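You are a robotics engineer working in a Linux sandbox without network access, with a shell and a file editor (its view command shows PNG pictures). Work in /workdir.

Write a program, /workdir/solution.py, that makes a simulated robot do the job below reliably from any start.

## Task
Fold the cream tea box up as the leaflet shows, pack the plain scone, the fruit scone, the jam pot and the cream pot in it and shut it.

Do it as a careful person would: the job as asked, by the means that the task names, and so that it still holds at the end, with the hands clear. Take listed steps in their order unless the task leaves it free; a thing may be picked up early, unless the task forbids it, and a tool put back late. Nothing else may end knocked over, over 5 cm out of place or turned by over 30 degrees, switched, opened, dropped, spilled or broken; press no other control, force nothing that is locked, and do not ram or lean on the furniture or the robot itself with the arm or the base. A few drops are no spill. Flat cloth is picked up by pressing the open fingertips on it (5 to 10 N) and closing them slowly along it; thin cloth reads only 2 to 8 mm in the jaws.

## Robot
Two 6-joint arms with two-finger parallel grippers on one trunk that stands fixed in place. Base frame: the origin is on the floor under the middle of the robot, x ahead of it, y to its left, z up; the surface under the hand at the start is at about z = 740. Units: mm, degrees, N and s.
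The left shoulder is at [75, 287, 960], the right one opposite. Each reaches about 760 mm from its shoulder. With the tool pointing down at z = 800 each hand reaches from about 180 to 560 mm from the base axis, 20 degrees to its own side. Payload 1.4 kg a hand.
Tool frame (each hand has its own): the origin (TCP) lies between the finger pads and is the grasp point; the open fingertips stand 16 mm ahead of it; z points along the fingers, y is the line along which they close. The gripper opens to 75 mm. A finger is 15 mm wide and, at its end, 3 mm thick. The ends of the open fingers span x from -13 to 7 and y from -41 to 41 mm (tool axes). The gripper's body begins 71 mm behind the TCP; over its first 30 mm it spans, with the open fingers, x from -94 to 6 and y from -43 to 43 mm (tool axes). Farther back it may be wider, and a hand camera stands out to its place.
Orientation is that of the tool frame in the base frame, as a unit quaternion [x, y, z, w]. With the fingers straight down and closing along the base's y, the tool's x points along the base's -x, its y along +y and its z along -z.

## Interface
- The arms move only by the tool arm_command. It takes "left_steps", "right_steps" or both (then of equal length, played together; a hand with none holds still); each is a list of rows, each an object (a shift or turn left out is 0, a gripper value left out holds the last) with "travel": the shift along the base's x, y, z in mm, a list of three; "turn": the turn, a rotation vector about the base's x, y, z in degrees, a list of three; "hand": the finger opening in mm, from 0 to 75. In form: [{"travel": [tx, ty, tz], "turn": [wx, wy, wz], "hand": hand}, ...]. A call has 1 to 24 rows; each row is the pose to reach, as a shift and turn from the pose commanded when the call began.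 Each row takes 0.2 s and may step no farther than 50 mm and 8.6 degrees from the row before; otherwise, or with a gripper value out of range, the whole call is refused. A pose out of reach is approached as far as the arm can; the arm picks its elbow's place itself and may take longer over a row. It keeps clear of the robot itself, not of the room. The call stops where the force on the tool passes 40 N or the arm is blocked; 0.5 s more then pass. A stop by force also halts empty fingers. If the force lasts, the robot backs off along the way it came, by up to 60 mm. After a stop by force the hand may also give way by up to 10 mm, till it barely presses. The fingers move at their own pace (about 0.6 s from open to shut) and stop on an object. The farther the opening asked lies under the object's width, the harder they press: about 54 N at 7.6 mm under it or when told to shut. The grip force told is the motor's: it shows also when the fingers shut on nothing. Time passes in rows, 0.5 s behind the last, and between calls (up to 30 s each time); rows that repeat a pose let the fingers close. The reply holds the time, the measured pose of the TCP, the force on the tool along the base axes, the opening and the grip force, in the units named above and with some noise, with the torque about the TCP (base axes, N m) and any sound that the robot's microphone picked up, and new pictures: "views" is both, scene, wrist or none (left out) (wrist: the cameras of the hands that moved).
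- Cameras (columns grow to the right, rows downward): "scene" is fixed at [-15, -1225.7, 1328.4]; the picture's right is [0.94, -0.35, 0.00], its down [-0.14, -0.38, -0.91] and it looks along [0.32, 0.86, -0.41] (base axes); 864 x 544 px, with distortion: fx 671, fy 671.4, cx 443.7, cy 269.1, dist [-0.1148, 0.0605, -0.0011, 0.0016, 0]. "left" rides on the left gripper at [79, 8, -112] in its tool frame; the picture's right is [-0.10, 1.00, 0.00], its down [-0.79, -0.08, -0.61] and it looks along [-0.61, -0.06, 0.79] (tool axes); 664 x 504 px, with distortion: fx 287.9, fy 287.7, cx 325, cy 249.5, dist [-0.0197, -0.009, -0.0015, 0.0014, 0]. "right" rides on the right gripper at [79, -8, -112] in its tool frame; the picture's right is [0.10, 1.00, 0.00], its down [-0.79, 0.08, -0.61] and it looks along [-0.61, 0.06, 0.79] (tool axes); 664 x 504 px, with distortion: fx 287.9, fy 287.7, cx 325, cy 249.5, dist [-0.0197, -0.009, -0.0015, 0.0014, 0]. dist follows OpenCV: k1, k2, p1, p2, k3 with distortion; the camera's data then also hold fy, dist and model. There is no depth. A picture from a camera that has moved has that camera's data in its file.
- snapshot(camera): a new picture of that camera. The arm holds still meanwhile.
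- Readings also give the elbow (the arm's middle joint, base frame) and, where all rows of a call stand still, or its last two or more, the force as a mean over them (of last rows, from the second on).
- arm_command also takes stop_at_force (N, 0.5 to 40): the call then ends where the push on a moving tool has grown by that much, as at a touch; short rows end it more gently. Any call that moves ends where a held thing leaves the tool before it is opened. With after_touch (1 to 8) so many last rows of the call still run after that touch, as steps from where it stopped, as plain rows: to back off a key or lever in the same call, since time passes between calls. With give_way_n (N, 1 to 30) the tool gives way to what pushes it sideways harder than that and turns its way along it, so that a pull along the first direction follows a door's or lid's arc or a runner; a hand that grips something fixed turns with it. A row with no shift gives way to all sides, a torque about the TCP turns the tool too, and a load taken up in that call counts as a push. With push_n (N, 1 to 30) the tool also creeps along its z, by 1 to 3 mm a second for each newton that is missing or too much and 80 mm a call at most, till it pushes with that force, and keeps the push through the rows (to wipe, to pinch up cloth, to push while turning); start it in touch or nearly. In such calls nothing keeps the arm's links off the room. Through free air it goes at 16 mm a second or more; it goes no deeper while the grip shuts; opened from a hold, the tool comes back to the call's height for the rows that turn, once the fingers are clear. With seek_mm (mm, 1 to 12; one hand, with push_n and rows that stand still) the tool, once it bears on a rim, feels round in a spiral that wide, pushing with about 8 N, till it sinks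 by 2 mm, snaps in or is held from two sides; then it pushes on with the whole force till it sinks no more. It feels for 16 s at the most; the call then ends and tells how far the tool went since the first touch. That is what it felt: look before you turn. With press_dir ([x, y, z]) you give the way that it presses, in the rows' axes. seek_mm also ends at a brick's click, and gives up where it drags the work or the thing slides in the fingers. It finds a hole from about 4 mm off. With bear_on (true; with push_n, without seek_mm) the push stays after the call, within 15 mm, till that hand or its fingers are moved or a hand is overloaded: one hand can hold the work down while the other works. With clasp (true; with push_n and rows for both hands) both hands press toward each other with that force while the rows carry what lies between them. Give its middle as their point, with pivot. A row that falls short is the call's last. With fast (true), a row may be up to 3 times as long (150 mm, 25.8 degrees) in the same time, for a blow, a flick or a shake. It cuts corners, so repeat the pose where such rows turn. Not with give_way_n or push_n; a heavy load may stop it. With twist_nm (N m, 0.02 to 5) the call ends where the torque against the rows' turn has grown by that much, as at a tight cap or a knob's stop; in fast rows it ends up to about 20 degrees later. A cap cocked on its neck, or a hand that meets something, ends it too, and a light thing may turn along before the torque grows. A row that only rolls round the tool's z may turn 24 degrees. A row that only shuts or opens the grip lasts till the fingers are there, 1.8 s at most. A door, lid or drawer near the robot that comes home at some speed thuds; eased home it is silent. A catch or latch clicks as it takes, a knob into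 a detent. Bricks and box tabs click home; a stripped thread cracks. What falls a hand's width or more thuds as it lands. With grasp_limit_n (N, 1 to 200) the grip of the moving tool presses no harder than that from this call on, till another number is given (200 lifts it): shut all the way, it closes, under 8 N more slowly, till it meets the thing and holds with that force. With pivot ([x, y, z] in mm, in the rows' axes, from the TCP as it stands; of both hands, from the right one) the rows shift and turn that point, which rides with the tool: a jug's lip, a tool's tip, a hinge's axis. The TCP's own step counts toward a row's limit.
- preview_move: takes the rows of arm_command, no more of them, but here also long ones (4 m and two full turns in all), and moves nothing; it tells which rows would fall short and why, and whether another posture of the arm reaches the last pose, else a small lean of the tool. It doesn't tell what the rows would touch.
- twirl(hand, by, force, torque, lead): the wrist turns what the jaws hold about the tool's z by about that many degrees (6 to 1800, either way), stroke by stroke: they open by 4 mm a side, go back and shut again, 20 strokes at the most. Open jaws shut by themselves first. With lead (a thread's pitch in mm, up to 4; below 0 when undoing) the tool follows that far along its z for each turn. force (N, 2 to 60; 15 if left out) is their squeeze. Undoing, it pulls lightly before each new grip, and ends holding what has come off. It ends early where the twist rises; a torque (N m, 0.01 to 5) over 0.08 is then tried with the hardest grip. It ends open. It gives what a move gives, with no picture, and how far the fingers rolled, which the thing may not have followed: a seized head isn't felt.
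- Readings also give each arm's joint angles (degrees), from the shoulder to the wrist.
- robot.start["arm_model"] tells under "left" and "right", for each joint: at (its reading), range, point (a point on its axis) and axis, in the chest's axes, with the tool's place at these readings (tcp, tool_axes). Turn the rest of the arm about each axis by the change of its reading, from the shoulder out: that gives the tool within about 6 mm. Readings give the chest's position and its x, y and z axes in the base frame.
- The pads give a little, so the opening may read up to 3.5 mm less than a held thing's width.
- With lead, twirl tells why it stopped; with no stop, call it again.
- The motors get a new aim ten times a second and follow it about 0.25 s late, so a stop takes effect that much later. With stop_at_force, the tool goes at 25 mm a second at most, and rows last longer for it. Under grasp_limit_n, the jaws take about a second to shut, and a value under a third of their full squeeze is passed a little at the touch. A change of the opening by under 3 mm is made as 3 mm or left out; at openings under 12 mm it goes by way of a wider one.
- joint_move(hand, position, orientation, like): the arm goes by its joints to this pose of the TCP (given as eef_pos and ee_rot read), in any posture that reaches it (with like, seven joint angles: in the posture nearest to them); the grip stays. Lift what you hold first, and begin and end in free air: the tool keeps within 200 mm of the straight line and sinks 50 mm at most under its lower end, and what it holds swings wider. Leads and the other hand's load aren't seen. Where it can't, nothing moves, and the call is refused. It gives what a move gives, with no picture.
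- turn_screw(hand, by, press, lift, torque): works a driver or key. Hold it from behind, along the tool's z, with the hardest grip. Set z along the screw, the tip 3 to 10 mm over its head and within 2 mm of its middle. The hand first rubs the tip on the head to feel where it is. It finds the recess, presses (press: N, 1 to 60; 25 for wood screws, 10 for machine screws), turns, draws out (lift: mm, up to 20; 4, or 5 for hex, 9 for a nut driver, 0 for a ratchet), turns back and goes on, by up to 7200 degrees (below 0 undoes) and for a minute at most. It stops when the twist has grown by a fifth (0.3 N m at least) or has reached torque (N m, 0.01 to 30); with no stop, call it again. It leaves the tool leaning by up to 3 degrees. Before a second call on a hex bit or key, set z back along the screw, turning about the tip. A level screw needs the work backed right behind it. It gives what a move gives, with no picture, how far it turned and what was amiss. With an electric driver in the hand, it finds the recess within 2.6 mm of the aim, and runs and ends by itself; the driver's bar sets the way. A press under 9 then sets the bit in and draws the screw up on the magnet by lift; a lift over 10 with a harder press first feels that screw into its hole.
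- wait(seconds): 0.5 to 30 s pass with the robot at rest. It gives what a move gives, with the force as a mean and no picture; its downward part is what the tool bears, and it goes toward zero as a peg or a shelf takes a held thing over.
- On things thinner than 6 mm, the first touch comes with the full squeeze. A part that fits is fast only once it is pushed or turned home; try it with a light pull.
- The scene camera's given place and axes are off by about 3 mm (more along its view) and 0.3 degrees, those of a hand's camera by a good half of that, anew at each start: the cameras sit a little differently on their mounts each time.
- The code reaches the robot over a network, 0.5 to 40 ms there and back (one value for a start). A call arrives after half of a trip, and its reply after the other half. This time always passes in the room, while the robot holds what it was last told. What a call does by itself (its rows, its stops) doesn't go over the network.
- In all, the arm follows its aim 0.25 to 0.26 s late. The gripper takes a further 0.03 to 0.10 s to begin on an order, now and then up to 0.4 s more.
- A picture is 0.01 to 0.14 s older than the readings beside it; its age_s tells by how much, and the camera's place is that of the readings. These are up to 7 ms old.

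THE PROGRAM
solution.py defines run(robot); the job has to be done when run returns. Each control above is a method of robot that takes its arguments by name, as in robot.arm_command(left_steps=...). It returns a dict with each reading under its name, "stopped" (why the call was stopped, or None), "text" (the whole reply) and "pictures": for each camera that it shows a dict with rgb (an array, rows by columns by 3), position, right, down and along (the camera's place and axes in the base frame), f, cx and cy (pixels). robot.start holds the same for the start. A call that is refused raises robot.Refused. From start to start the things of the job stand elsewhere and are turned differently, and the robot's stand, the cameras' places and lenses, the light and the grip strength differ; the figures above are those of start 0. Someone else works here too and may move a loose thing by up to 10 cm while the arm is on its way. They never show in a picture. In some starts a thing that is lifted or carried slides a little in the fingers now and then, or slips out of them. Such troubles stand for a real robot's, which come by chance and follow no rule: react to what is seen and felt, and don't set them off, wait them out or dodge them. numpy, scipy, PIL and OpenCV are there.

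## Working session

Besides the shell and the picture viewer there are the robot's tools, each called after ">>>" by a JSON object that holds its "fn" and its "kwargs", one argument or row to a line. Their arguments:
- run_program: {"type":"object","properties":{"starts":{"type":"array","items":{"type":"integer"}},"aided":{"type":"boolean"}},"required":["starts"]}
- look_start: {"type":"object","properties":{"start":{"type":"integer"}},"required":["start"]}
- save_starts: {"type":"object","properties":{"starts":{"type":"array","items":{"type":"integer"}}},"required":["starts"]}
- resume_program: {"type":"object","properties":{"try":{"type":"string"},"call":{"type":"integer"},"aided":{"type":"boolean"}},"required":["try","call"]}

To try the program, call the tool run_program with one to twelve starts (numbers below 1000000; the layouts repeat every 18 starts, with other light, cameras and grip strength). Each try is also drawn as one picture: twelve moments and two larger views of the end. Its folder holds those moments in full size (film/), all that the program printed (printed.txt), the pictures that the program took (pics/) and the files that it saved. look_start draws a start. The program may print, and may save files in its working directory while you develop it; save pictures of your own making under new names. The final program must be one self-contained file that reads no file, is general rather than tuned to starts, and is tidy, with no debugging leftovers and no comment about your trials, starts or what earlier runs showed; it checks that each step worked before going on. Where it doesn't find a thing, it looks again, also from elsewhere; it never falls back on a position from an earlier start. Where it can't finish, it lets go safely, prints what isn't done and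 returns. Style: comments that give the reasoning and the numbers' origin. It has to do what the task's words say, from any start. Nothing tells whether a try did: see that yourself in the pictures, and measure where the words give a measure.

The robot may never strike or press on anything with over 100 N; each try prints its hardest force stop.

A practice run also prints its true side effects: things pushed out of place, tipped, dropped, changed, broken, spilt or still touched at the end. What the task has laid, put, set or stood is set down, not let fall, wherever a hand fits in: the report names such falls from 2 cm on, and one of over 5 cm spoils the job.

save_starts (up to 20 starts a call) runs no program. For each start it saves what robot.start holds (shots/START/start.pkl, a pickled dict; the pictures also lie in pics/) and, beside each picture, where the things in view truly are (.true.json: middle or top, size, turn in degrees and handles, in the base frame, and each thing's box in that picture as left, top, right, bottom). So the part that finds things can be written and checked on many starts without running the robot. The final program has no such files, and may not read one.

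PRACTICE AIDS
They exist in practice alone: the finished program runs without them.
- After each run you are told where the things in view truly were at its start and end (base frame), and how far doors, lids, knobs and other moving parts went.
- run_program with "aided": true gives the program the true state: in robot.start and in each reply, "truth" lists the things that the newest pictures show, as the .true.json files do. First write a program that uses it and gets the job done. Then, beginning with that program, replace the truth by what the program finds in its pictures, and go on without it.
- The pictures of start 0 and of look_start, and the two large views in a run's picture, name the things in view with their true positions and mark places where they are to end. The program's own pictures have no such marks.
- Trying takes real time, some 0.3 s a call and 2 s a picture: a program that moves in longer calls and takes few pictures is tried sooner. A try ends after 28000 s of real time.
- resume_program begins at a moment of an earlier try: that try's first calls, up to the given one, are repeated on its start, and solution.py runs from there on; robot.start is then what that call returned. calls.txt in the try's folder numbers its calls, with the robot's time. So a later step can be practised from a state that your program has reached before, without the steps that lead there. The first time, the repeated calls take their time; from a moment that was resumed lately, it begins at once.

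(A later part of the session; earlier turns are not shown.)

```bash
cd /workdir && cat src/a_core.py
```

```text
import collections
import contextlib
import itertools
import math
import re

import cv2
import numpy as np
from scipy.optimize import least_squares
from scipy.spatial.transform import Rotation

TABLE = 740.0                       # height of the table top
CARD = 2.7                          # thickness of the card
X, Y, Z = np.eye(3)
DOWN = np.diag([-1.0, 1.0, -1.0])   # fingers straight down, closing along y
TIP = np.array([0.0, 0.0, 16.0])    # the fingertips in the tool frame
HANDS = ('left', 'right')
SIGN = {'left': 1, 'right': -1}     # the side of the base's y that a hand lives on
OTHER = {'left': 'right', 'right': 'left'}


class Trouble(Exception):
    """A step did not work."""


def vec(*v):
    return np.array(v, float)


def unit(v):
    return v / np.linalg.norm(v)


def cos_sin(degrees):
    return math.cos(math.radians(degrees)), math.sin(math.radians(degrees))


def turn(axis, degrees):
    """Rotation matrix about a unit axis."""
    (c, s), (x, y, z) = cos_sin(degrees), axis
    k = np.array([[0, -z, y], [z, 0, -x], [-y, x, 0]])
    return np.eye(3) + s * k + (1 - c) * k @ k


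def from_rotvec(degrees):
    return Rotation.from_rotvec(degrees, degrees=True).as_matrix()


def to_rotvec(R):
    return Rotation.from_matrix(R).as_rotvec(degrees=True)


def orthonormal(M):
    u, _, v = np.linalg.svd(M)
    return u @ v


class Pose:
    """Place p and axes R of a tool or a frame; for a tool also the opening w (None: keep it)."""

    def __init__(self, p, R, w=None):
        self.p, self.R, self.w = np.array(p, float), R, w

    def at(self, point):
        return self.p + np.asarray(point, float) @ self.R.T

    def local(self, point):
        return (np.asarray(point, float) - self.p) @ self.R

    def shifted(self, by):
        return Pose(self.p + by, self.R, self.w)

    def seen_from(self, frame):
        return Pose(frame.local(self.p), frame.R.T @ self.R, self.w)

    def placed_in(self, frame):
        return Pose(frame.at(self.p), frame.R @ self.R, self.w)

    def opened(self, w):
        return Pose(self.p, self.R, w)

    def tool(self, place, R, point=TIP, w=None):
        """The tool pose that puts a point of the tool at a place; place and R are given in this frame."""
        R = self.R @ R
        return Pose(self.at(place) - R @ point, R, w)

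    @property
    def yaw(self):
        return math.degrees(math.atan2(self.R[1, 0], self.R[0, 0]))


# ---------------------------------------------------------------- arms

class Arm:
    """One arm: its chain, its latest readings and how far these lie from the truth."""

    JOINTS = [0, 1, 3, 4, 5, 6]     # the third of the seven readings belongs to no joint
    # Give of the joints in degrees per N m, from the lag under load: servo plus the flex that no reading shows.
    FLEX = vec(0.05, 0.05, 0.17, 1.1, 0.5, 0.5)
    GIVE = np.degrees(1 / vec(200, 350, 250, 15, 15, 9)) + FLEX
    # The faults that part the readings from the truth: joint offsets (6, degrees), sag under the arm's own weight
    # (4, degrees per N m), shifts of the shoulder and of the tool (3 + 3, mm), and the camera's shift and turn on
    # its mount (3 mm + 3 degrees). Each has a usual value and a spread.
    USUAL = np.r_[np.zeros(6), FLEX[1:5], np.zeros(12)]
    SPREAD = np.r_[1, 1, 1.5, 1.5, 1.5, 4, 0.05, 0.1, 0.4, 0.4, [5] * 3, [1.5] * 3, [2] * 3, [0.2] * 3]

    def __init__(self, start, hand):
        model, chest = start['arm_model'][hand], vec(*start['chest position'])
        self.hand = hand
        self.home = np.array(model['at'], float)[self.JOINTS]
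        self.range = np.array(model['range'], float)[self.JOINTS]
        self.points = np.array(model['point'], float)[self.JOINTS] + chest
        self.axes = np.array([unit(a) for a in np.array(model['axis'], float)[self.JOINTS]])
        self.tool = Pose(chest + model['tcp'], orthonormal(np.array(model['tool_axes'], float).T))
        self.fault = self.USUAL
        self.read(start)
        self.command = self.reading

    def read(self, reply):
        h = self.hand
        self.reading = Pose(reply[h + '_eef_pos'], Rotation.from_quat(reply[h + '_ee_rot']).as_matrix())
        self.q = np.array(reply[h + '_joint angles'], float)[self.JOINTS]
        self.force = np.array(reply[h + '_contact_force'], float)
        self.width, self.squeeze = reply[h + '_width'], reply[h + '_grip_force']

    def chain(self, q):
        """The tool's pose and each joint's point and axis at the joint angles q."""
        R, t, points, axes = np.eye(3), np.zeros(3), [], []
        for point, axis, angle in zip(self.points, self.axes, q - self.home):
            points.append(R @ point + t)
            axes.append(R @ axis)
            r = turn(axis, angle)
            t, R = t + R @ (point - r @ point), R @ r
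        return Pose(R @ self.tool.p + t, R @ self.tool.R), np.array(points), np.array(axes)

    def solve(self, pose, q=None):
        """Joint angles for a pose, and the degrees left to the nearest joint end (below 0: out of reach)."""
        q = self.home if q is None else q
        for _ in range(40):
            now, points, axes = self.chain(q)
            miss = np.r_[pose.p - now.p, 200 * np.radians(to_rotvec(pose.R @ now.R.T))]
            if np.abs(miss).max() < 0.1:
                return q, min((q - self.range[:, 0]).min(), (self.range[:, 1] - q).min())
            J = np.r_[np.cross(axes, now.p - points).T, 200 * axes.T]
            step = np.degrees(np.linalg.solve(J.T @ J + 25 * np.eye(6), J.T @ miss))
            q = q + step * min(1, 20 / np.abs(step).max())
        return q, -np.linalg.norm(miss)

    def stretch(self, pose):
        """The distance from shoulder to wrist at a pose, by the arm's model: 516 mm when the elbow is straight."""
        # The last two axes meet at this point of the tool, 74 mm from the wrist's first axis in the arm's plane.
        cross = pose.at((-44, 0, -166)) - self.points[0]
        out = unit(cross * (1, 1, 0))
        wrist = cross - 74 * unit(out * (out @ pose.R[:, 2]) + Z * pose.R[2, 2])
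        return np.linalg.norm(wrist - 20 * out - 41 * Z)

    def effects(self, q):
        """6 x 16 matrix: how the first 16 faults shift (mm) and turn (degrees) the tool at the angles q."""
        pose, points, axes = self.chain(q)
        # Rough masses (kg) and centres of the links give the weight's torque on each joint.
        links = [(1, 1.2, (points[1] + points[2]) / 2), (2, 1.0, (points[2] + points[3]) / 2),
                 (3, 0.4, points[3]), (4, 0.4, points[4]), (5, 0.7, pose.at((-44, 0, -90)))]
        torque = [sum(m * np.cross(c - points[j], -9.81e-3 * Z) @ axes[j] for k, m, c in links if k >= j)
                  for j in range(1, 5)]
        J = np.r_[np.radians(np.cross(axes, pose.p - points)).T, axes.T]
        return np.c_[J, J[:, 1:5] * torque, np.eye(6, 3), np.eye(6, 3) @ pose.R]

    def camera_effects(self, camera):
        """How all the faults shift and turn the hand's camera, which is now read to be at that place."""
        effects = self.effects(self.q)
        effects[:3] += np.radians(np.cross(effects[3:].T, camera - self.reading.p)).T
        return np.c_[effects, np.kron(np.eye(2), self.reading.R)]

    def corrected(self, pose, q, way=1):
        """The true pose for a read one (way 1), or the reading for a true one (way -1)."""
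        e = way * self.effects(q) @ self.fault[:16]
        return Pose(pose.p + e[:3], from_rotvec(e[3:]) @ pose.R, pose.w)

    @property
    def pose(self):
        return self.corrected(self.reading, self.q)

    @property
    def aim(self):
        return self.corrected(self.command, self.q).opened(None)

    def as_read(self, pose):
        return self.corrected(pose, self.solve(pose, self.q)[0], -1)

    def pushing(self, pose, force, point=TIP):
        """The pose to command so that the soft arm stands at `pose` while `point` pushes with `force`."""
        q = self.solve(pose, self.q)[0]
        now, points, axes = self.chain(q)
        bent = self.chain(q + self.GIVE * (np.cross(axes, now.at(point) - points) @ force) / 1000)[0]
        return Pose(pose.p + bent.p - now.p, bent.R @ now.R.T @ pose.R, pose.w)


class Body:
    """Moves both arms through true poses."""

    SAFE = TABLE + 68               # fingertips at this height clear the open tray and all the food

    def __init__(self, robot):
        self.robot = robot
        self.arms = {h: Arm(robot.start, h) for h in HANDS}
        self.clicks = 0

    def note(self, reply):
        for arm in self.arms.values():
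            arm.read(reply)
        self.clicks += ' '.join(re.findall(r'heard:.*', reply['text'])).count('click')
        return reply

    def rows(self, hand, poses):
        now = self.arms[hand].command
        return [dict(travel=(p.p - now.p).tolist(), turn=to_rotvec(p.R @ now.R.T).tolist(),
                     **({} if p.w is None else {'hand': float(p.w)})) for p in poses]

    def paths(self, goals):
        """Goals (a pose or a list for each hand) as lists of equal length, in terms of the readings."""
        goals = {h: g if isinstance(g, list) else [g] for h, g in goals.items()}
        n = max(map(len, goals.values()))
        paths = {h: [self.arms[h].as_read(p) for p in g] for h, g in goals.items()}
        # Should a nearly straight arm sag through, it could not be led back.
        if any(self.arms[h].stretch(pose) > 513 for h in paths for pose in paths[h]):
            raise Trouble('an arm does not reach so far')
        return {h: p + p[-1:] * (n - len(p)) for h, p in paths.items()}

    def move(self, goals, step=12, twist=4, rest=0, carrying=False, **options):
        """Straight lines through the goals at `step` mm and `twist` degrees a row, then `rest` rows still."""
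        poses = {h: p + p[-1:] * rest for h, p in self.cut(self.paths(goals), step, twist).items()}
        idle = {h: arm.reading for h, arm in self.arms.items() if h not in goals}
        while any(poses.values()):
            part = {h: p[:24] for h, p in poses.items()}
            reply = self.note(self.robot.arm_command(**{h + '_steps': self.rows(h, p) for h, p in part.items()},
                                                     **options))
            stopped, short = reply['stopped'], [h for h in part if h + ' hand out of reach' in reply['text']]
            aims = {h: part[h][-1] if h in part else arm.command for h, arm in self.arms.items()}
            for h, arm in self.arms.items():
                # A call that was cut short leaves the command where the hand has got to, a stop that of both hands.
                # An idle hand that was pressing has eased back since, unless it was the cause.
                stood = idle[h] if h in idle and f'({h} hand)' not in (stopped or '') else arm.reading
                arm.command = stood if stopped or h in short else aims[h]
            if stopped and 'left the tool' in stopped and not carrying:
                # Card that touched both fingers for a moment counts as a held thing; the move goes on.
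                row = int(re.search(r'stopped in row (\d+)', reply['text']).group(1))
                left = len(next(iter(poses.values()))) - row + 1
                poses = self.cut({h: poses[h][-left:] if h in poses else [aims[h].opened(None)] * left for h in HANDS},
                                 step, twist)
            elif stopped or short:
                raise Trouble(stopped or f'the {short[0]} hand could not get there')
            else:
                poses = {h: p[24:] for h, p in poses.items()}

    def cut(self, paths, step, twist):
        """The paths, from the present commands on, cut into rows."""
        last = {h: self.arms[h].command for h in paths}
        poses = {h: [] for h in paths}
        for goal in (dict(zip(paths, g)) for g in zip(*paths.values())):
            spin = {h: to_rotvec(goal[h].R @ last[h].R.T) for h in goal}
            n = math.ceil(max(max(np.linalg.norm(goal[h].p - last[h].p) / step, np.linalg.norm(spin[h]) / twist, 0.1)
                              for h in goal) - 1e-6)
            for h in goal:
                poses[h] += [Pose(last[h].p + (goal[h].p - last[h].p) * i / n,
                                  from_rotvec(spin[h] * i / n) @ last[h].R, goal[h].w) for i in range(1, n + 1)]
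            last = goal
        return poses

    def possible(self, goals):
        try:
            paths = self.paths(goals)
        except Trouble:
            return False
        reply = self.robot.preview_move(**{h + '_steps': self.rows(h, p) for h, p in paths.items()})
        return 'fall short' not in reply['text']

    @staticmethod
    def raised(pose, height=SAFE):
        return pose.shifted(Z * max(0, height - pose.at(TIP)[2]))

    def routes(self, goals, heights):
        """Ways from here to the goals: up, across and down; first straight, then with the hands ever more apart."""
        for apart in (None, 0, 60, 130):
            way = {}
            for h, goal in goals.items():
                now, goal = self.arms[h].aim, goal[0] if isinstance(goal, list) else goal
                a, b = (self.raised(p, heights.get(h, self.SAFE)) for p in (now, goal))
                # The wrist cannot roll through half a turn from DOWN, so a wide roll goes by way of the middle.
                rolls = [Pose(p.p, p.R @ DOWN).yaw for p in (a, b)]
                half = (turn(Z, sum(rolls) / 2) @ DOWN if abs(rolls[0] - rolls[1]) > 100 else
                        from_rotvec(to_rotvec(b.R @ a.R.T) / 2) @ a.R)
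                across = [Pose((a.p + b.p) / 2, half, goal.w)]
                if apart is not None:
                    # Between x = 300 and 390 a hand is clear of the trunk and well within reach.
                    across = [p.shifted(vec(np.clip(p.p[0], 300, 390) - p.p[0], SIGN[h] * apart, 0))
                              for p in [a] + across + [b]]
                way[h] = [a] + across + [b, goal]
            yield way

    def route(self, goals, heights):
        """A way that the arms can go, or None. Where a goal is a list, the way to its first pose, if all are in reach."""
        later = {h: g[1:] if isinstance(g, list) else [] for h, g in goals.items()}
        return next((way for way in self.routes(goals, heights) if self.possible({h: way[h] + later[h] for h in way})), None)

    def travel(self, goals, **heights):
        """Go through free air to the goals, with each hand's fingertips at least at its height."""
        way = self.route(goals, heights)
        if not way:
            raise Trouble('no way for the arms')
        self.move(way, step=45, twist=8.3, rest=1)
        self.settle(goals)

    def settle(self, hands):
        """In free air a hand rests within 4 mm of its command; if not, the command was lost track of."""
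        lost = {h: arm.aim for h, arm in self.arms.items()
                if h in hands and np.linalg.norm(arm.command.p - arm.reading.p) > 6}
        if lost:
            self.wait(0.5)
            lost = {h: p for h, p in lost.items() if np.linalg.norm(self.arms[h].pose.p - p.p) > 5}
            for h in lost:
                self.arms[h].command = self.arms[h].reading
            if lost:
                self.move(lost)

    def grip(self, hand, width, limit=200):
        self.note(self.robot.arm_command(**{hand + '_steps': [{'hand': width}] * 2}, grasp_limit_n=limit))
        return self.arms[hand].width

    def wait(self, seconds):
        self.note(self.robot.wait(seconds=seconds))
```

```bash
cd /workdir && cat src/c_fold.py
```

```text
# ---------------------------------------------------------------- folding

def stance(hand, across, tilt=0, lean=0, toe=0):
    """Tool axes in the box frame. The jaws close along `across`. The tool's top goes `lean` degrees toward its
    camera, which sits on the hand's own side or toward the robot, and `tilt` degrees the way of `across`;
    `toe` turns the camera's side away from it."""
    R = DOWN if abs(across[1]) > 0.5 else turn(Z, -90 * SIGN[hand]) @ DOWN
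    return (turn(np.cross(Z, across), tilt) @ turn(np.cross(across, R[:, 0]), toe)
            @ turn(np.cross(Z, R[:, 0]), lean) @ R)


def corner(R, side=None, width=0):
    """The lowest point of the pad on that side, in the tool frame; the tip is 13 mm wide."""
    return vec(np.clip(40 * -R[2, 0], -6, 7), 0 if side is None else np.sign(R[:, 1] @ side) * width / 2, TIP[2])


def on_lid(wall, lid, r, off=0):
    """A spot on the lid's middle line, r from its crease and `off` from its outer face, at these angles."""
    return vec(0, -89, CARD / 2) + turn(-X, wall) @ (-43.2 * Y) + turn(-X, wall + lid) @ vec(0, -r, -CARD / 2 - off)


class Worker(Body):
    """Looks at the box and brings the hands to it. Places, axes and forces are given in the frame of the box."""

    def __init__(self, robot):
        super().__init__(robot)
        self.sight = Sight(self.arms)
        self.angles = self.sight.angles
        self.room = self.lift_off = self.berth = None
        self.unsure = self.troubled = False

    @property
    def box(self):
        return self.sight.box

    def outline(self):
        return self.sight.card.points(self.sight.card.frames(Pose(np.zeros(3), np.eye(3)), self.angles))

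    def facing(self, hand, place, lean, swing=0):
        """Tool axes for reaching straight out from the shoulder to a place, then swung about the vertical."""
        x, y, _ = place - self.arms[hand].points[0]
        return turn(Z, math.degrees(math.atan2(y, x)) + swing) @ stance(hand, Y, 0, lean)

    def span(self, hand, place):
        """How far out from the arm's upright first axis a place lies."""
        return np.linalg.norm((place - self.arms[hand].points[0])[:2])

    def views(self, cameras=HANDS):
        return [self.sight.view(c, self.robot.snapshot(camera=c)['pictures'][c]) for c in cameras]

    def view(self, hand):
        return self.views([hand])[0]

    def survey(self):
        """Find the blank, learn the arms' faults from how it looks in three unlike postures, and map the table."""
        sight, views = self.sight, []
        postures = [lambda h: Pose((300, 150 * SIGN[h], TABLE + 245), DOWN, 75),
                    lambda h: Pose((370, 310 * SIGN[h], TABLE + 210), turn(Z, 35 * SIGN[h]) @ DOWN, 75),
                    lambda h: Pose((380, 170 * SIGN[h] - 20, TABLE + 160), stance(h, X, 0, 10), 75)]
        for posture in postures + postures:
            self.travel({h: posture(h) for h in HANDS}, left=TABLE + 170, right=TABLE + 170)
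            pair = self.views()
            for hand, view in zip(HANDS, pair):
                sight.mount(hand, view)
            if not views:
                anywhere = [sight.search([view], Pose((430, 0, TABLE), np.eye(3)), 220, 60) for view in pair]
                sight.release(max(anywhere, key=lambda found: found[1])[0])
            for view in pair:
                sight.align(view, 40, 6)
            if min(sight.fit(pair, (14, 10, 6, 4, 2), learn=False)) > 0.5:
                sight.fit(pair, (2, 2))
                views += pair
            elif views:
                sight.release(sight.search(pair, sight.kept, 120, 21)[0])
            if len(views) == 6:
                break
        if len(views) < 4:
            raise Trouble('the blank is not to be seen')
        # The faults are better known now than when the first of these pictures were taken.
        for view in views:
            view.own[:] = 0
            view.aim(sight.faults)
        sight.fit(views, (6, 4, 2), learn=False)
        self.room = Room(sight, views)

    def look(self, views, creases=(), need=0.35):
        return self.sight.update(views, creases, need)

    def inspect(self, *creases):
        """After work on the box: look down on it with both hands to see where it lies and how these creases stand."""
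        card = self.sight.card
        x, y, _ = np.mean([card.hinges[card.names.index(name)] for name in creases] or [-50 * Y], 0)
        highest = TABLE + self.outline()[:, 2].max()
        top = max(TABLE + 138, highest + 50)
        # From one side a panel's edge looks the same at two angles, so the right hand stands farther the crease's way.
        stagger = {'left': 0, 'right': np.clip(x, -70, 70)}
        views = []
        self.sight.release(self.box)
        # A true fit meets 0.8 or more of the edges; of a shut box, whose white faces are hidden, about 0.55.
        for y, z, lean, need in ((np.clip(y, -100, 10), top, (top - TABLE - 138) / 10, 0.65),
                                 (-60, max(top, TABLE + 240), 8, 0.45)):
            goals = {}
            for h in HANDS:
                # For each degree that it leans, a hand stands 7 mm farther back to see the same.
                spot = self.box.at((-38, y, 0)) + (stagger[h], 120 * SIGN[h], z - TABLE)
                back = max(7 * lean, self.span(h, spot) - 420)
                goals[h] = Pose((max(spot[0] - back, 290), *spot[1:]), stance(h, Y, 0, back / 7), 75)
            with contextlib.suppress(Trouble):
                self.travel(goals, **dict.fromkeys(HANDS, max(TABLE + 83, highest + 15)))
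                views += self.views()
                if self.look(views, creases, need):
                    return
        if not self.look(self.views(HANDS + ('scene',)), creases, 0.4):
            raise Trouble('the box is not to be seen')

    def approach(self, goals, **heights):
        """Travel to poses just over the box and look again, for it may have been moved meanwhile."""
        before = self.box
        self.travel(goals, **heights)
        # Should the box not show from here even after a look from above, the fault lies with the viewpoint.
        self.unsure = not self.look(self.views()) and not self.unsure
        if self.unsure or np.linalg.norm(self.box.p - before.p) > 12 or abs(self.box.yaw - before.yaw) > 4:
            raise Trouble('the box is not where it was')

    def place(self, hand, spot, R, point=TIP, width=None, force=None):
        """The command that puts a point of the tool on a spot, where it pushes with a force."""
        pose = self.box.tool(spot, R, point, width)
        return pose if force is None else self.arms[hand].pushing(pose, self.box.R @ force, point)

    def rise(self, *hands, height=Body.SAFE):
        now = {h: self.arms[h].pose for h in hands}
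        self.move({h: p.shifted(Z * max(5, height - p.at(TIP)[2])) for h, p in now.items()}, step=20)

    def retreat(self):
        """After trouble: take the force off, let go of the card and draw both hands straight back."""
        for back, opening in ((0, 0), (4, 14), (45, 0)):
            with contextlib.suppress(Trouble):
                self.move({h: arm.pose.shifted(-back * arm.pose.R[:, 2]).opened(min(75, arm.width + opening) if opening else None)
                           for h, arm in self.arms.items()}, rest=2)

    def lay(self, held, *fingers, reach=(), scraping=False, yaw=0):
        """Slide the box, if need be, to where a step has room that presses on the spot `held` and works at `fingers`.
        `reach` lists hands with poses that move along with the box and must come within reach; `scraping` says
        that the first finger slides on the table."""
        outline, edge, middle = self.outline()[::4], self.room.edge, Pose((390, 40, TABLE + 25), DOWN)
        # Reach goes by the readings, which may lie a centimetre or so from where the pictures put the hands.
        bias = np.mean([arm.as_read(middle).p for arm in self.arms.values()], 0) - middle.p
        reach = [(self.arms[h], self.arms[h].as_read(self.raised(pose)).seen_from(self.box)) for h, pose in reach]

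        def strain(box, slack):
            """By about how many mm this pose of the box is amiss. With slack, one that will just do counts as good."""
            spots = box.at([(*spot, 0) for spot in (held, *fingers)])
            (x, y, _), xs = box.p + bias, spots[:, 0] + bias[0]
            gap = self.room.clearance(box.at(outline))
            lacks = [(2, 15 - gap), (20, -gap), (1, 20 - self.room.clearance(spots)),
                     # The holding finger needs 20 mm of table beyond it for a lever.
                     (1, edge + 23 - spots[0, 0]),
                     # A finger that comes down just off the table's edge would catch on that instead of the card.
                     (1, 16 - abs(spots[1, 0] + 2 - edge) if scraping else 0),
                     # With its tips nearer than 247 a hand meets the trunk, and beyond 530 the arm is at full stretch.
                     (2, 254 - xs.min()), (2, xs.max() - 523),
                     (2, max((arm.stretch(pose.placed_in(box)) for arm, pose in reach), default=0) - 495)]
            # The arms have most freedom with the box square to them, 386 ahead and 42 to the left.
            return (sum(weight * max(0, lack - slack) for weight, lack in lacks) + max(0, abs(box.yaw - yaw) - 0.7 * slack) +
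                    0.3 * max(0, abs(x - 386) - 4 * slack) + 0.3 * max(0, abs(y - 42) - 5 * slack))

        goal = min((Pose((x, y, TABLE), turn(Z, yaw + more))
                    for x in range(344, 446, 3) for y in range(-70, 130, 6) for more in (0, -4)),
                   key=lambda box: strain(box, 0))
        # After trouble, a pose that should just do is no longer good enough.
        slack = 2 if self.troubled else 7
        for _ in range(5):
            if strain(self.box, slack) < strain(goal, slack) + 3:
                break
            if self.angles['far side'] > 70:
                self.haul(goal, 44)
            else:
                self.slide(goal)
            self.sight.release(goal)
            self.inspect()
        self.berth = self.box

    def lid_is_open(self):
        return self.angles['back wall'] + self.angles['lid'] < 75

    def moor(self):
        """Haul the open box back to where it last had room, if it has been moved since."""
        if self.lid_is_open() and (np.linalg.norm(self.box.p - self.berth.p) > 25 or abs(self.box.yaw - self.berth.yaw) > 8):
            self.haul(self.berth, 30)       # jaws any wider would meet the food
            self.sight.release(self.berth)
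            self.inspect()

    def slide(self, goal):
        """Draw the flat blank toward a pose with the shut fingers of both hands pressed on it."""
        # The table rubs all over a pressed panel, so the blank turns best when held by the small panels at its ends.
        flap = self.box.at((0, -308, 0))[0] > max(self.room.edge + 30, 265)
        spots = {'left': vec(0, 133, CARD), 'right': vec(0, -308 if flap else -110, CARD)}
        paths = {}
        for h, arm in self.arms.items():
            start = self.box.at(spots[h])
            way = goal.at(spots[h]) - start
            # At a lean of 10 the tips stand right under the wrist's axis, and neither dig in nor lift when dragged.
            R = self.facing(h, start + way / 2, np.interp(self.span(h, start), (450, 560), (10, 24)))
            on = Pose(start - R @ corner(R), R, 0)
            # The card slides under half the pressing force, and the fingers creep on it by a quarter of their way.
            drag = 3.5 * way / max(6, np.linalg.norm(way))
            paths[h] = [on, arm.pushing(on, -7 * Z, corner(R)), arm.pushing(on.shifted(1.25 * way), drag - 7 * Z, corner(R))]
        self.approach({h: path[0].shifted(25 * Z) for h, path in paths.items()})
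        self.move(paths, step=9, rest=2)
        self.move({h: arm.pose for h, arm in self.arms.items()})
        self.rise(*HANDS)

    def astride(self, hand, side, y, lean=30):
        """The pose, in the frame of the box, in which a hand holds a side wall."""
        R = stance(hand, X, 0, lean)
        return Pose(vec(side * 85.5, y, 17) - R @ corner(R), R)

    def haul(self, goal, width):
        """Take the box to a pose by a side wall, which the jaws straddle at that width."""
        hold = self.astride('left', -1 if self.angles['near side'] > 70 else 1, 40)

        def at(box, off=0):
            return box.tool(hold.p - off * hold.R[:, 2], hold.R, np.zeros(3))

        self.approach({'left': at(self.box, 45).opened(width)})
        self.move({'left': at(self.box)}, rest=1)
        self.grip('left', 0, 30)
        self.move({'left': at(goal).shifted(Z)}, rest=2)
        self.grip('left', width)
        self.move({'left': at(goal, 40)}, step=20)
        self.rise('left')


class Folder(Worker):
    """The moves that fold the card. A crease yields at about 195 N mm and springs back to 0.6 of its widest angle."""

    def over(self, hand, spot, lean=31):
        """The pose from which the shut fingers come down to hold a spot of flat card."""
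        R = stance(hand, X, 0, lean)
        return self.place(hand, vec(*spot, CARD)[:3] + 27 * Z, R, corner(R), 0)

    def hold(self, hand, spot, lean=31, force=28):
        """Press the card down, with the force set by the reading, well short of the arm's stop at 40 N."""
        R = stance(hand, X, 0, lean)
        spot, point, asked = vec(*spot, CARD)[:3], corner(R), force - 12
        on = self.place(hand, spot, R, point)
        self.move({hand: [on, self.place(hand, spot, R, point, force=-asked * Z)]}, rest=1)
        asked += force - self.arms[hand].force[2]
        self.move({hand: self.place(hand, spot, R, point, force=-asked * Z)})
        self.lift_off = {hand: [on, on.shifted(12 * Z)]}

    def let_go(self, **options):
        self.move(self.lift_off, **options)
        self.rise(*HANDS)

    def touch(self, hand, pose, force=7):
        """Lower a hand to a pose on the table; gives the height to add for that force. Past the table's edge: -5."""
        arm = self.arms[hand]
        self.move({hand: pose.shifted(9 * Z)}, rest=2)
        free = arm.force[2]
        for z in np.arange(0, -9, -2.5):
            self.move({hand: pose.shifted(z * Z)}, step=5, rest=2)
            if arm.force[2] - free > 4:
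                return z + (arm.force[2] - free - force) / 1.6
        return -5

    def peel(self):
        """Start the far side's crease. Nothing can get under flat card, and a pad that bears on an edge lifts only
        2 or 3 N before it slips. So the far side is held down and the near edge lifted: a lever of 211 mm."""
        self.lay((96, 40), (-132, -35), scraping=True)
        # The arms keep clear of each other while the two spots lie about the robot's middle.
        y = np.clip(0.7 * (26 - self.box.p[1]), -45, 5)
        hand, held, edge, length, width, push = 'right', (98, y + 55), vec(-127, y - 20, 0), 211, 45, 5.5

        def at(angle, tilt, force=push, z=5, off=0):
< truncated lines 278-323 >
...lse 1
            return self.place(hand, spot + off * out, R, corner(R, out, w), w, force * share * soft)

        def first():
            return {other: self.over(other, held, away), hand: at(start, 0, 9).shifted(30 * Z)}

        self.lay(held, (hinge + out * (length * cos_sin(start)[0] + 5))[:2], reach=first().items())
        self.approach(first())
        start = self.angles[crease]     # now seen from close by
        self.hold(other, held, away)
        self.move({hand: [at(start, 0, 9), at(start, 0), at(start + 2)]}, step=8)
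        self.move({hand: [at(a) for a in np.linspace(start + 10, end, 10)]}, step=6)
        self.wait(10)       # the crease takes its set in this time
        # The hand leaves upward: should it have slipped over the edge, it would unfold the panel on the way back.
        self.move({hand: [at(0.87 * end, 0.5), at(0.78 * end, 0), at(0.78 * end, 0).shifted(25 * Z)]})
        self.let_go()

    def tip(self, hand, side, y, held, hinge, out, end, lean=30, away=31):
        """Start a crease: the other hand holds the panel flat while this one takes a side wall and tips the box up."""
        other, R, hinge = OTHER[hand], stance(hand, X, 0, lean), vec(*hinge, CARD / 2)

        def at(angle, off=0):
            tipped = turn(np.cross(Z, out), angle)
            spot = hinge + tipped @ (vec(side * 85.5, y, 17) - hinge)
            return self.place(hand, spot - off * R[:, 2], tipped @ R, corner(R))

        self.lay(held, reach=[(hand, at(end)), (other, self.over(other, held, away))])
        self.approach({other: self.over(other, held, away), hand: at(0, 45).opened(44)})
        self.move({hand: at(0)}, rest=1)
        self.grip(hand, 0, 30)
        self.hold(other, held, away, 24)
        self.move({hand: [at(a) for a in np.linspace(0, end, 7)[1:]]}, step=10)
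        self.wait(6)
        self.move({hand: [at(0.75 * end), at(0.45 * end)]})
        self.move({hand: [at(0.35 * end), at(0.2 * end), at(0)],
                   other: self.lift_off[other] + [self.lift_off[other][-1].shifted(15 * Z)]})
        self.grip(hand, 44)
        self.move({hand: at(0, 40)}, step=20)
        self.rise(*HANDS)

    def ears(self, hand, sides, end):
        """Turn the ears at this hand's end of the box in, with the shut fingers for a peg."""
        other, way = OTHER[hand], SIGN[hand]

        def at(side, angle, share=1.0, off=0):
            c, s = cos_sin(angle)
            along, normal = way * Y * c - side * X * s, -way * Y * s - side * X * c
            # Pushed high up, the side wall would lean in and jam the ear on the card under it: the tip leads, low down.
            R = stance(hand, X * side, np.interp(angle, (-45, 0, 35, 80, 130), (5, 17, 17, 0, -10)), 31)
            # Where the ear passes over a slot, the peg rubs up and toward the crease, lest the ear's corner drop in.
            radius, z = np.interp(angle, (55, 110), (41, 36)), np.interp(angle, (55, 110), (8, 18))
            # The fingers' slanting edge meets the ear's top 14 mm ahead of their lowest corner.
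            spot = vec(side * 85.5, way * (90.6 + min(8 * s, 25 * s)), z) + radius * along - (CARD / 2 + 5 + off) * normal
            # An ear's short crease yields at 70 N mm.
            return self.place(hand, spot, R, corner(R), 0, normal * share * np.interp(angle, (-30, 10), (0, 70 / radius)))

        held = (0, -50 * way)
        self.lay(held, *[(6 + 126 * side, 110 * way) for side in sides],
                 reach=[(hand, at(side, angle)) for side in sides for angle in (-45, -10)])
        self.approach({other: self.over(other, held), hand: at(sides[0], -45, 0, 9).shifted(50 * Z)})
        self.hold(other, held, force=24)
        for side in sides:
            beside, back = at(side, -45, 0, 9), at(side, 80, 0, 5)
            self.move({hand: [beside.shifted(43 * Z), beside]}, step=25)
            self.move({hand: [at(side, a) for a in (*range(-30, 131, 20), end)]}, step=9)
            self.wait(8)
            self.move({hand: [at(side, 130, 0.6), at(side, 100, 0.2), back, back.shifted(40 * Z)]})
        self.let_go()

    def nudge(self, side, inward):
        """Push a side wall upright. Its crease holds it anywhere within 5 degrees of where it would spring to."""
        R = stance('left', X, 0, 31)

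        def path(*spots):
            return [self.place('left', vec(side * x, 65, z), R, corner(R), 0) for x, z in spots]

        self.approach({'right': self.over('right', (0, -50)), 'left': path((116, 60))})
        self.hold('right', (0, -50), force=24)
        self.move({'left': path((116, 22), (84 - inward, 22))}, step=14, rest=1)
        self.move({'left': path((110, 22), (110, 60))}, step=14)
        self.let_go()

    def roll(self, start, rolled):
        """Raise the front wall and roll the inner wall over and down: the inner finger leads the inner wall round,
        while the outer one comes to stand behind the front wall, so that shutting the jaws drives the tabs home."""
        hand, held, reach = 'left', (0, -55), 27

        def ray(angle):
            return vec(0, *cos_sin(angle))

        def pose(spot, tilt, width, force):
            return self.place(hand, spot, stance(hand, Y, tilt), vec(0, -width / 2 - 1.5, TIP[2]), width, force)

        def raising(angle, share=1.0, off=0):
            tilt = np.interp(angle, (30, 90), (35, 25))
            edge = vec(0, 89 + off, CARD / 2) + 89.4 * ray(angle)
            # The finger's back, which tapers by 10 degrees, bears on the edge 12 mm above the tip.
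            return pose(edge - 12 * ray(100 - tilt) + 2.8 * ray(10 - tilt), tilt, np.interp(angle, (50, 90), (0, 50)),
                        ray(190 - tilt) * np.interp(angle, (20, 60), (5, 3)) * share)

        def catching(y, z, force=0):
            # The jaws are wide open and well tilted, so that the inner wall rises between them.
            return pose(vec(0, y, z) + 76.5 * ray(135), 45, 75, -force * Y)

        def rolling(angle):
            tilt = np.interp(angle, (60, 90, 135), (25, 20, 8))
            crease = vec(0, 89, 44.3) + 6.7 * ray(90 + min(90, 0.8 * angle))
            spot = crease + reach * ray(90 + angle) + 2.8 * ray(angle)
            # The outer finger passes the top of the front wall 10 mm off, then closes in on it.
            behind = np.interp(angle, (90, 118), (101, 92))
            width = min(50, (behind - spot[1]) / cos_sin(tilt)[0] - 1.5) if angle > 60 else 50
            return pose(spot, tilt, width, -ray(angle) * 195 / reach * (1, angle < 90, 1))

        self.lay(held, (0, 188))
        if rolled < 55:
            self.approach({'right': self.over('right', held), hand: raising(start, 0, 14).shifted(35 * Z)})
            self.hold('right', held)
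            self.move({hand: [raising(start, 0, 14), raising(start, 0)]}, step=8)
            self.move({hand: [raising(a) for a in np.linspace(start, max(start, 50), 4)]}, step=8)
            self.move({hand: [raising(a) for a in np.linspace(62, 90, 6)]}, step=8)
            self.move({hand: [rolling(a) for a in range(0, 91, 15)]}, step=5)
        else:
            # The wall has been rolled before and has sprung back: the outer finger raises it again.
            self.approach({'right': self.over('right', held), hand: catching(132, 55)})
            self.hold('right', held)
            self.move({hand: [catching(132, 26), catching(91, 29, 3)]}, step=8)
        # The jaws answer sooner than the arm, so each opening is given one row late.
        self.move({hand: [rolling(min(a, 135)).opened(rolling(a - 7.5).w)
                          for a in np.arange(97.5 if rolled < 55 else 120, 143, 7.5)]})
        self.clinch()

    def clinch(self):
        """With the left jaws astride the rolled wall, pinch its foot so that the tabs scrape along to their slots."""
        def astride(y, z, width=None):
            return self.place('left', vec(0, y, z), DOWN, width=width)

        # The tabs are longer than the wall is high: the inner wall swings in a little raised, then is drawn down.
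        self.move({'left': [astride(79, 18, 29), astride(79, 9, 29)]}, step=4, rest=1)
        for light in (15, 19, 23):
            self.move({'left': astride(82, 9, 22)})
            self.grip('left', 0, 30)
            self.grip('left', 0)
            self.move({'left': astride(85.6, 9)})
            # Under a light grip the pads slide down the wall, at 1.1 times that force, and draw the tabs in.
            self.grip('left', 0, light)
            self.move({'left': astride(85.6, 3 - 1.1 * light / 1.6)}, step=3, rest=2)
            self.move({'left': astride(85.6, 5)})
            self.grip('left', 16)
            if self.clicks >= 2:
                break
        self.grip('left', 50)
        self.let_go()

    def seat(self):
        """Press the top of the rolled wall down, so that the tabs go in all the way."""
        spot = (0, 84.5, 45.7)
        self.approach({'left': self.over('left', spot, 0), 'right': self.over('right', (0, -80)).shifted(40 * Z)})
        self.hold('left', spot, 0, 24)
        self.let_go()

    def behind_lid(self, wall, lid, width=0, r=148, off=0, force=None):
        """The right hand with its front finger on the lid's outer face, or under its edge while the lid lies low."""
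        tilt = np.interp(wall + lid, (35, 75), (55, 30))
        off += 20 * cos_sin(max(0, 100 - tilt - wall - lid))[1]
        return self.place('right', on_lid(wall, lid, r, off), stance('right', -Y, tilt), vec(0, width / 2 + 3, TIP[2]),
                          width, force)

    def raise_wall(self):
        """Push the lid up from behind until the back wall stands against the sides."""
        self.moor()
        held, low = (0, 20), max(13, self.angles['back wall'] + self.angles['lid'] - 6)
        edge = 202 if self.angles['flap'] < 30 else 168

        def at(wall, lid, off=0):
            return self.behind_lid(wall, lid, r=edge - 20, off=off)

        # The hand is tilted far over: were it any lower, its body would sweep the pots along.
        self.approach({'left': self.over('left', held), 'right': self.behind_lid(low, 0, r=edge + 32)}, right=TABLE + 130)
        self.hold('left', held, force=20)
        self.move({'right': [at(a, a / 7) for a in np.linspace(low, 90, 7)] + [at(90, 20)]}, step=16)
        self.wait(10)
        self.move({'right': [at(80, 10), at(60, 5), at(45, 0, 20)]}, step=22)
        self.move(self.lift_off, step=8)
        # The hand stands under the lid's edge, and must leave backward before it can rise.
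        self.move({'right': Pose(self.box.at((0, -310, 235)), self.box.R @ stance('right', -Y, 15))}, step=30, twist=8)

    def bend(self, crease, spot, side, slants, end, least=0):
        """Fold a panel of the raised lid: the right jaws pinch a spot of it and turn it about its crease.
        The fingers point down the lid with their broad side toward `side`, and slant that way by `slants` at
        the start, the middle and the end; the card turns in the jaws as on a pin. Below the angle `least`
        the wrist cannot follow, so the jaws close askew and turn the panel that far by themselves."""
        hand, held, start = 'right', (0, 45), self.angles[crease]

        def panel(angle):
            # The wrist has more roll left if the lid is borne up a little toward the end.
            wall = self.angles['back wall'] + np.interp(angle, (95, 155), (0, 12))
            R, t = self.sight.card.frames(self.box, {**self.angles, 'back wall': wall, crease: angle})
            i = self.sight.card.names.index(crease)
            return Pose(t[i], R[i])

        def at(angle, off=0):
            c, s = cos_sin(np.interp(angle, (0, 80, 155), slants))
            x, z = -side * X * c - Y * s, Y * c - side * X * s
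            R = panel(max(angle, least)).R @ np.c_[x, np.cross(z, x), z]
            return Pose(panel(angle).at((*spot, CARD / 2)) - R @ (-2, 0, 10 + off), R)

        def stroke():
            return [at(a) for a in np.linspace(max(start, least), end, 9)]

        self.lay(held, reach=[(hand, at(start))], yaw=-6)
        self.approach({'left': self.over('left', held), hand: [at(start, 45).opened(55), at(start), *stroke()[::2]]},
                      right=TABLE + 215)
        start = self.angles[crease]     # now seen from close by
        self.hold('left', held, force=24)
        self.move({hand: [at(start, 45), at(start)]}, rest=1)
        self.grip(hand, 0, 25)
        self.move({hand: stroke()}, step=8)
        self.wait(10)
        self.move({hand: [at(a) for a in np.linspace(end, 0.6 * end, 4)]}, step=8)
        self.grip(hand, 30)
        self.move({hand: at(0.6 * end, 60)}, step=15)
        self.let_go()

    def shut_lid(self, push=8):
        """Shut the lid. Only the flap's friction keeps it down, so the flap has to be sprung in past the front wall."""
        self.moor()
        wall, lid = self.angles['back wall'], self.angles['lid']

        def guide(y, z, force=0):
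            # At this lean the slanting side of the shut fingers stands upright; the spot is its lower end.
            return self.place('left', vec(0, y, z), stance('left', X, 0, 48), vec(-6, 0, TIP[2]), 0, -force * Y)

        def astride(lid, forward=0, down=0):
            # The front finger bears on the lid, and the rear one stands behind the back wall.
            return self.behind_lid(88, lid, 75, 66, force=forward * Y - down * Z)

        beside = self.behind_lid(wall - 12, lid, r=200 if self.lid_is_open() else 148)
        above = self.place('right', vec(0, self.box.local(beside.at(TIP))[1] - 15, 215), stance('right', -Y, 10), width=0)
        self.approach({'right': above, 'left': guide(112, 75)}, right=TABLE + 215)
        self.move({'right': beside}, step=40, twist=8)
        # The left hand keeps the box from sliding while the right one pushes the lid over.
        self.move({'right': self.behind_lid(wall - 12, lid), 'left': [guide(104, 34), guide(91, 34)]})
        self.move({'right': [self.behind_lid(a, max(lid, a / 7)) for a in np.linspace(wall, max(wall, 70), 4)] +
                   [self.behind_lid(80, max(lid, 11), 40), self.behind_lid(90, max(lid, 12), 75), self.behind_lid(90, max(lid, 30), 75)]}, step=16)
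        self.move({'right': [self.behind_lid(90, max(lid, 45), 75, 115), self.behind_lid(90, 58, 75, 66, force=-2 * Z)]})
        # The wings are now inside the back ears, and hold the wall up.
        self.move({'left': guide(106, 60)})
        self.move({'right': astride(73, 1, 2.5)}, step=5, rest=1)
        self.move({'right': astride(73, push - 1, 3), 'left': guide(72, 60, push)}, step=6, rest=2)
        self.move({'right': astride(88, push - 1, 8), 'left': guide(78, 58, push)}, step=3, rest=2)
        self.move({'right': astride(88, 0, 8), 'left': guide(105, 64)}, rest=1)
        self.move({'right': astride(92, 0, 16)}, step=4, rest=1)
        self.wait(14)
        self.move({'right': [self.behind_lid(90, 90, 75, 64), self.behind_lid(90, 90, 75, 58, 50)]}, step=8)
```

```bash
cd /workdir && sed -n 270,330p src/c_fold.py
```

```text
        """Start the far side's crease. Nothing can get under flat card, and a pad that bears on an edge lifts only
        2 or 3 N before it slips. So the far side is held down and the near edge lifted: a lever of 211 mm."""
        self.lay((96, 40), (-132, -35), scraping=True)
        # The arms keep clear of each other while the two spots lie about the robot's middle.
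        y = np.clip(0.7 * (26 - self.box.p[1]), -45, 5)
        hand, held, edge, length, width, push = 'right', (98, y + 55), vec(-127, y - 20, 0), 211, 45, 5.5

        def at(angle, tilt, force=push, z=5, off=0):
            R, (c, s) = stance(hand, -X, tilt, 25, 22), cos_sin(angle)
            along, normal = Z * s - X * c, Z * c + X * s
            return self.place(hand, edge + X * length + along * (length + off) + Z * (floor + z), R,
                              corner(R, -X, width), width, normal * min(1.3, angle / 8, force) - along * force)

        floor = 0
        self.approach({'left': self.over('left', held), hand: at(0, 9, 0, 30, 6)})
        self.hold('left', held)
        floor = self.touch(hand, at(0, 9, 0, 0, 6))
        # The first pass, with the edge on the very tip, holds to about 33 degrees. It leaves the edge a little
        # in the air, so that the second gets further under it.
        for end, tilt in ((27, 9), (44, 13)):
            self.move({hand: [at(0, tilt, 0, 15, 7), at(0, tilt, 0, 0, 6)]})
            self.move({hand: [at(0, tilt, push * k, 0) for k in (0, 0.5, 1)]}, rest=1)
            # The tip sticks to the table short of the edge until it is nearly unloaded, so the start is slow.
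            self.move({hand: at(0, tilt, z=12)}, step=1.5)
            self.move({hand: [at(a, tilt) for a in np.linspace(5, end, 6)]}, step=9)
            self.wait(3)
            self.move({hand: [at(0.7 * end, tilt), at(0.45 * end, tilt, push / 2), at(0.25 * end, tilt, 0, off=18)]},
                      step=18)
        self.let_go(step=4)

    def sweep(self, crease, hand, held, hinge, out, length, end, press=0, lean=33, width=60, away=31, inset=12, over=10):
        """Fold a panel whose edge stands off the table: a pad bears on the edge and pushes it up and over."""
        other, stiff, hinge = OTHER[hand], 195 / length, vec(*hinge, CARD / 2)
        r, start = length - inset, self.angles[crease]

        def at(angle, share=1.0, off=0):
            c, s = cos_sin(angle)
            along, normal = out * c + Z * s, Z * c - out * s
            # A short panel would snap through under the fingertip, so the tool tilts over with it and keeps its
            # edge on the pad. The jaws narrow meanwhile, to keep the idle finger off the card.
            tilt = np.interp(angle, (55, 125), (10, over))
            R, w = stance(hand, out, tilt, lean), np.interp(tilt, (-18, 6), (14, width))
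            if angle < 90:
                # The edge sticks to the pad where it first touches, and locks unless the pad keeps rising with it.
                depth = np.clip(length * cos_sin(start)[1] - 2, 5, inset) - np.interp(angle - start, (0, 20), (0, 1.5))
                spot = hinge + out * (length * c + CARD / 2 * s) + Z * min(length * s - depth, r + 2 * c)
                force = stiff * (Z * np.clip((1 - 1.3 * s) / c, 0, 1) - out * np.interp(angle, (50, 90), (1.3, 1)))
            else:
                c, s = cos_sin(max(angle, 90 - tilt))
                spot = hinge + length * along - normal * CARD / 2 - inset * (out * c + Z * s)
                force = normal * (stiff * np.interp(angle + tilt, (100, 130), (1, length / r)) +
                                  np.interp(angle, (132, 143), (0, press)))
            # A crease that has been folded before is soft until it is back where it was then.
            soft = np.clip((angle - start + 10) / (0.67 * start), 0.3, 1) if start > 35 else 1
            return self.place(hand, spot + off * out, R, corner(R, out, w), w, force * share * soft)

        def first():
            return {other: self.over(other, held, away), hand: at(start, 0, 9).shifted(30 * Z)}

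        self.lay(held, (hinge + out * (length * cos_sin(start)[0] + 5))[:2], reach=first().items())
        self.approach(first())
```

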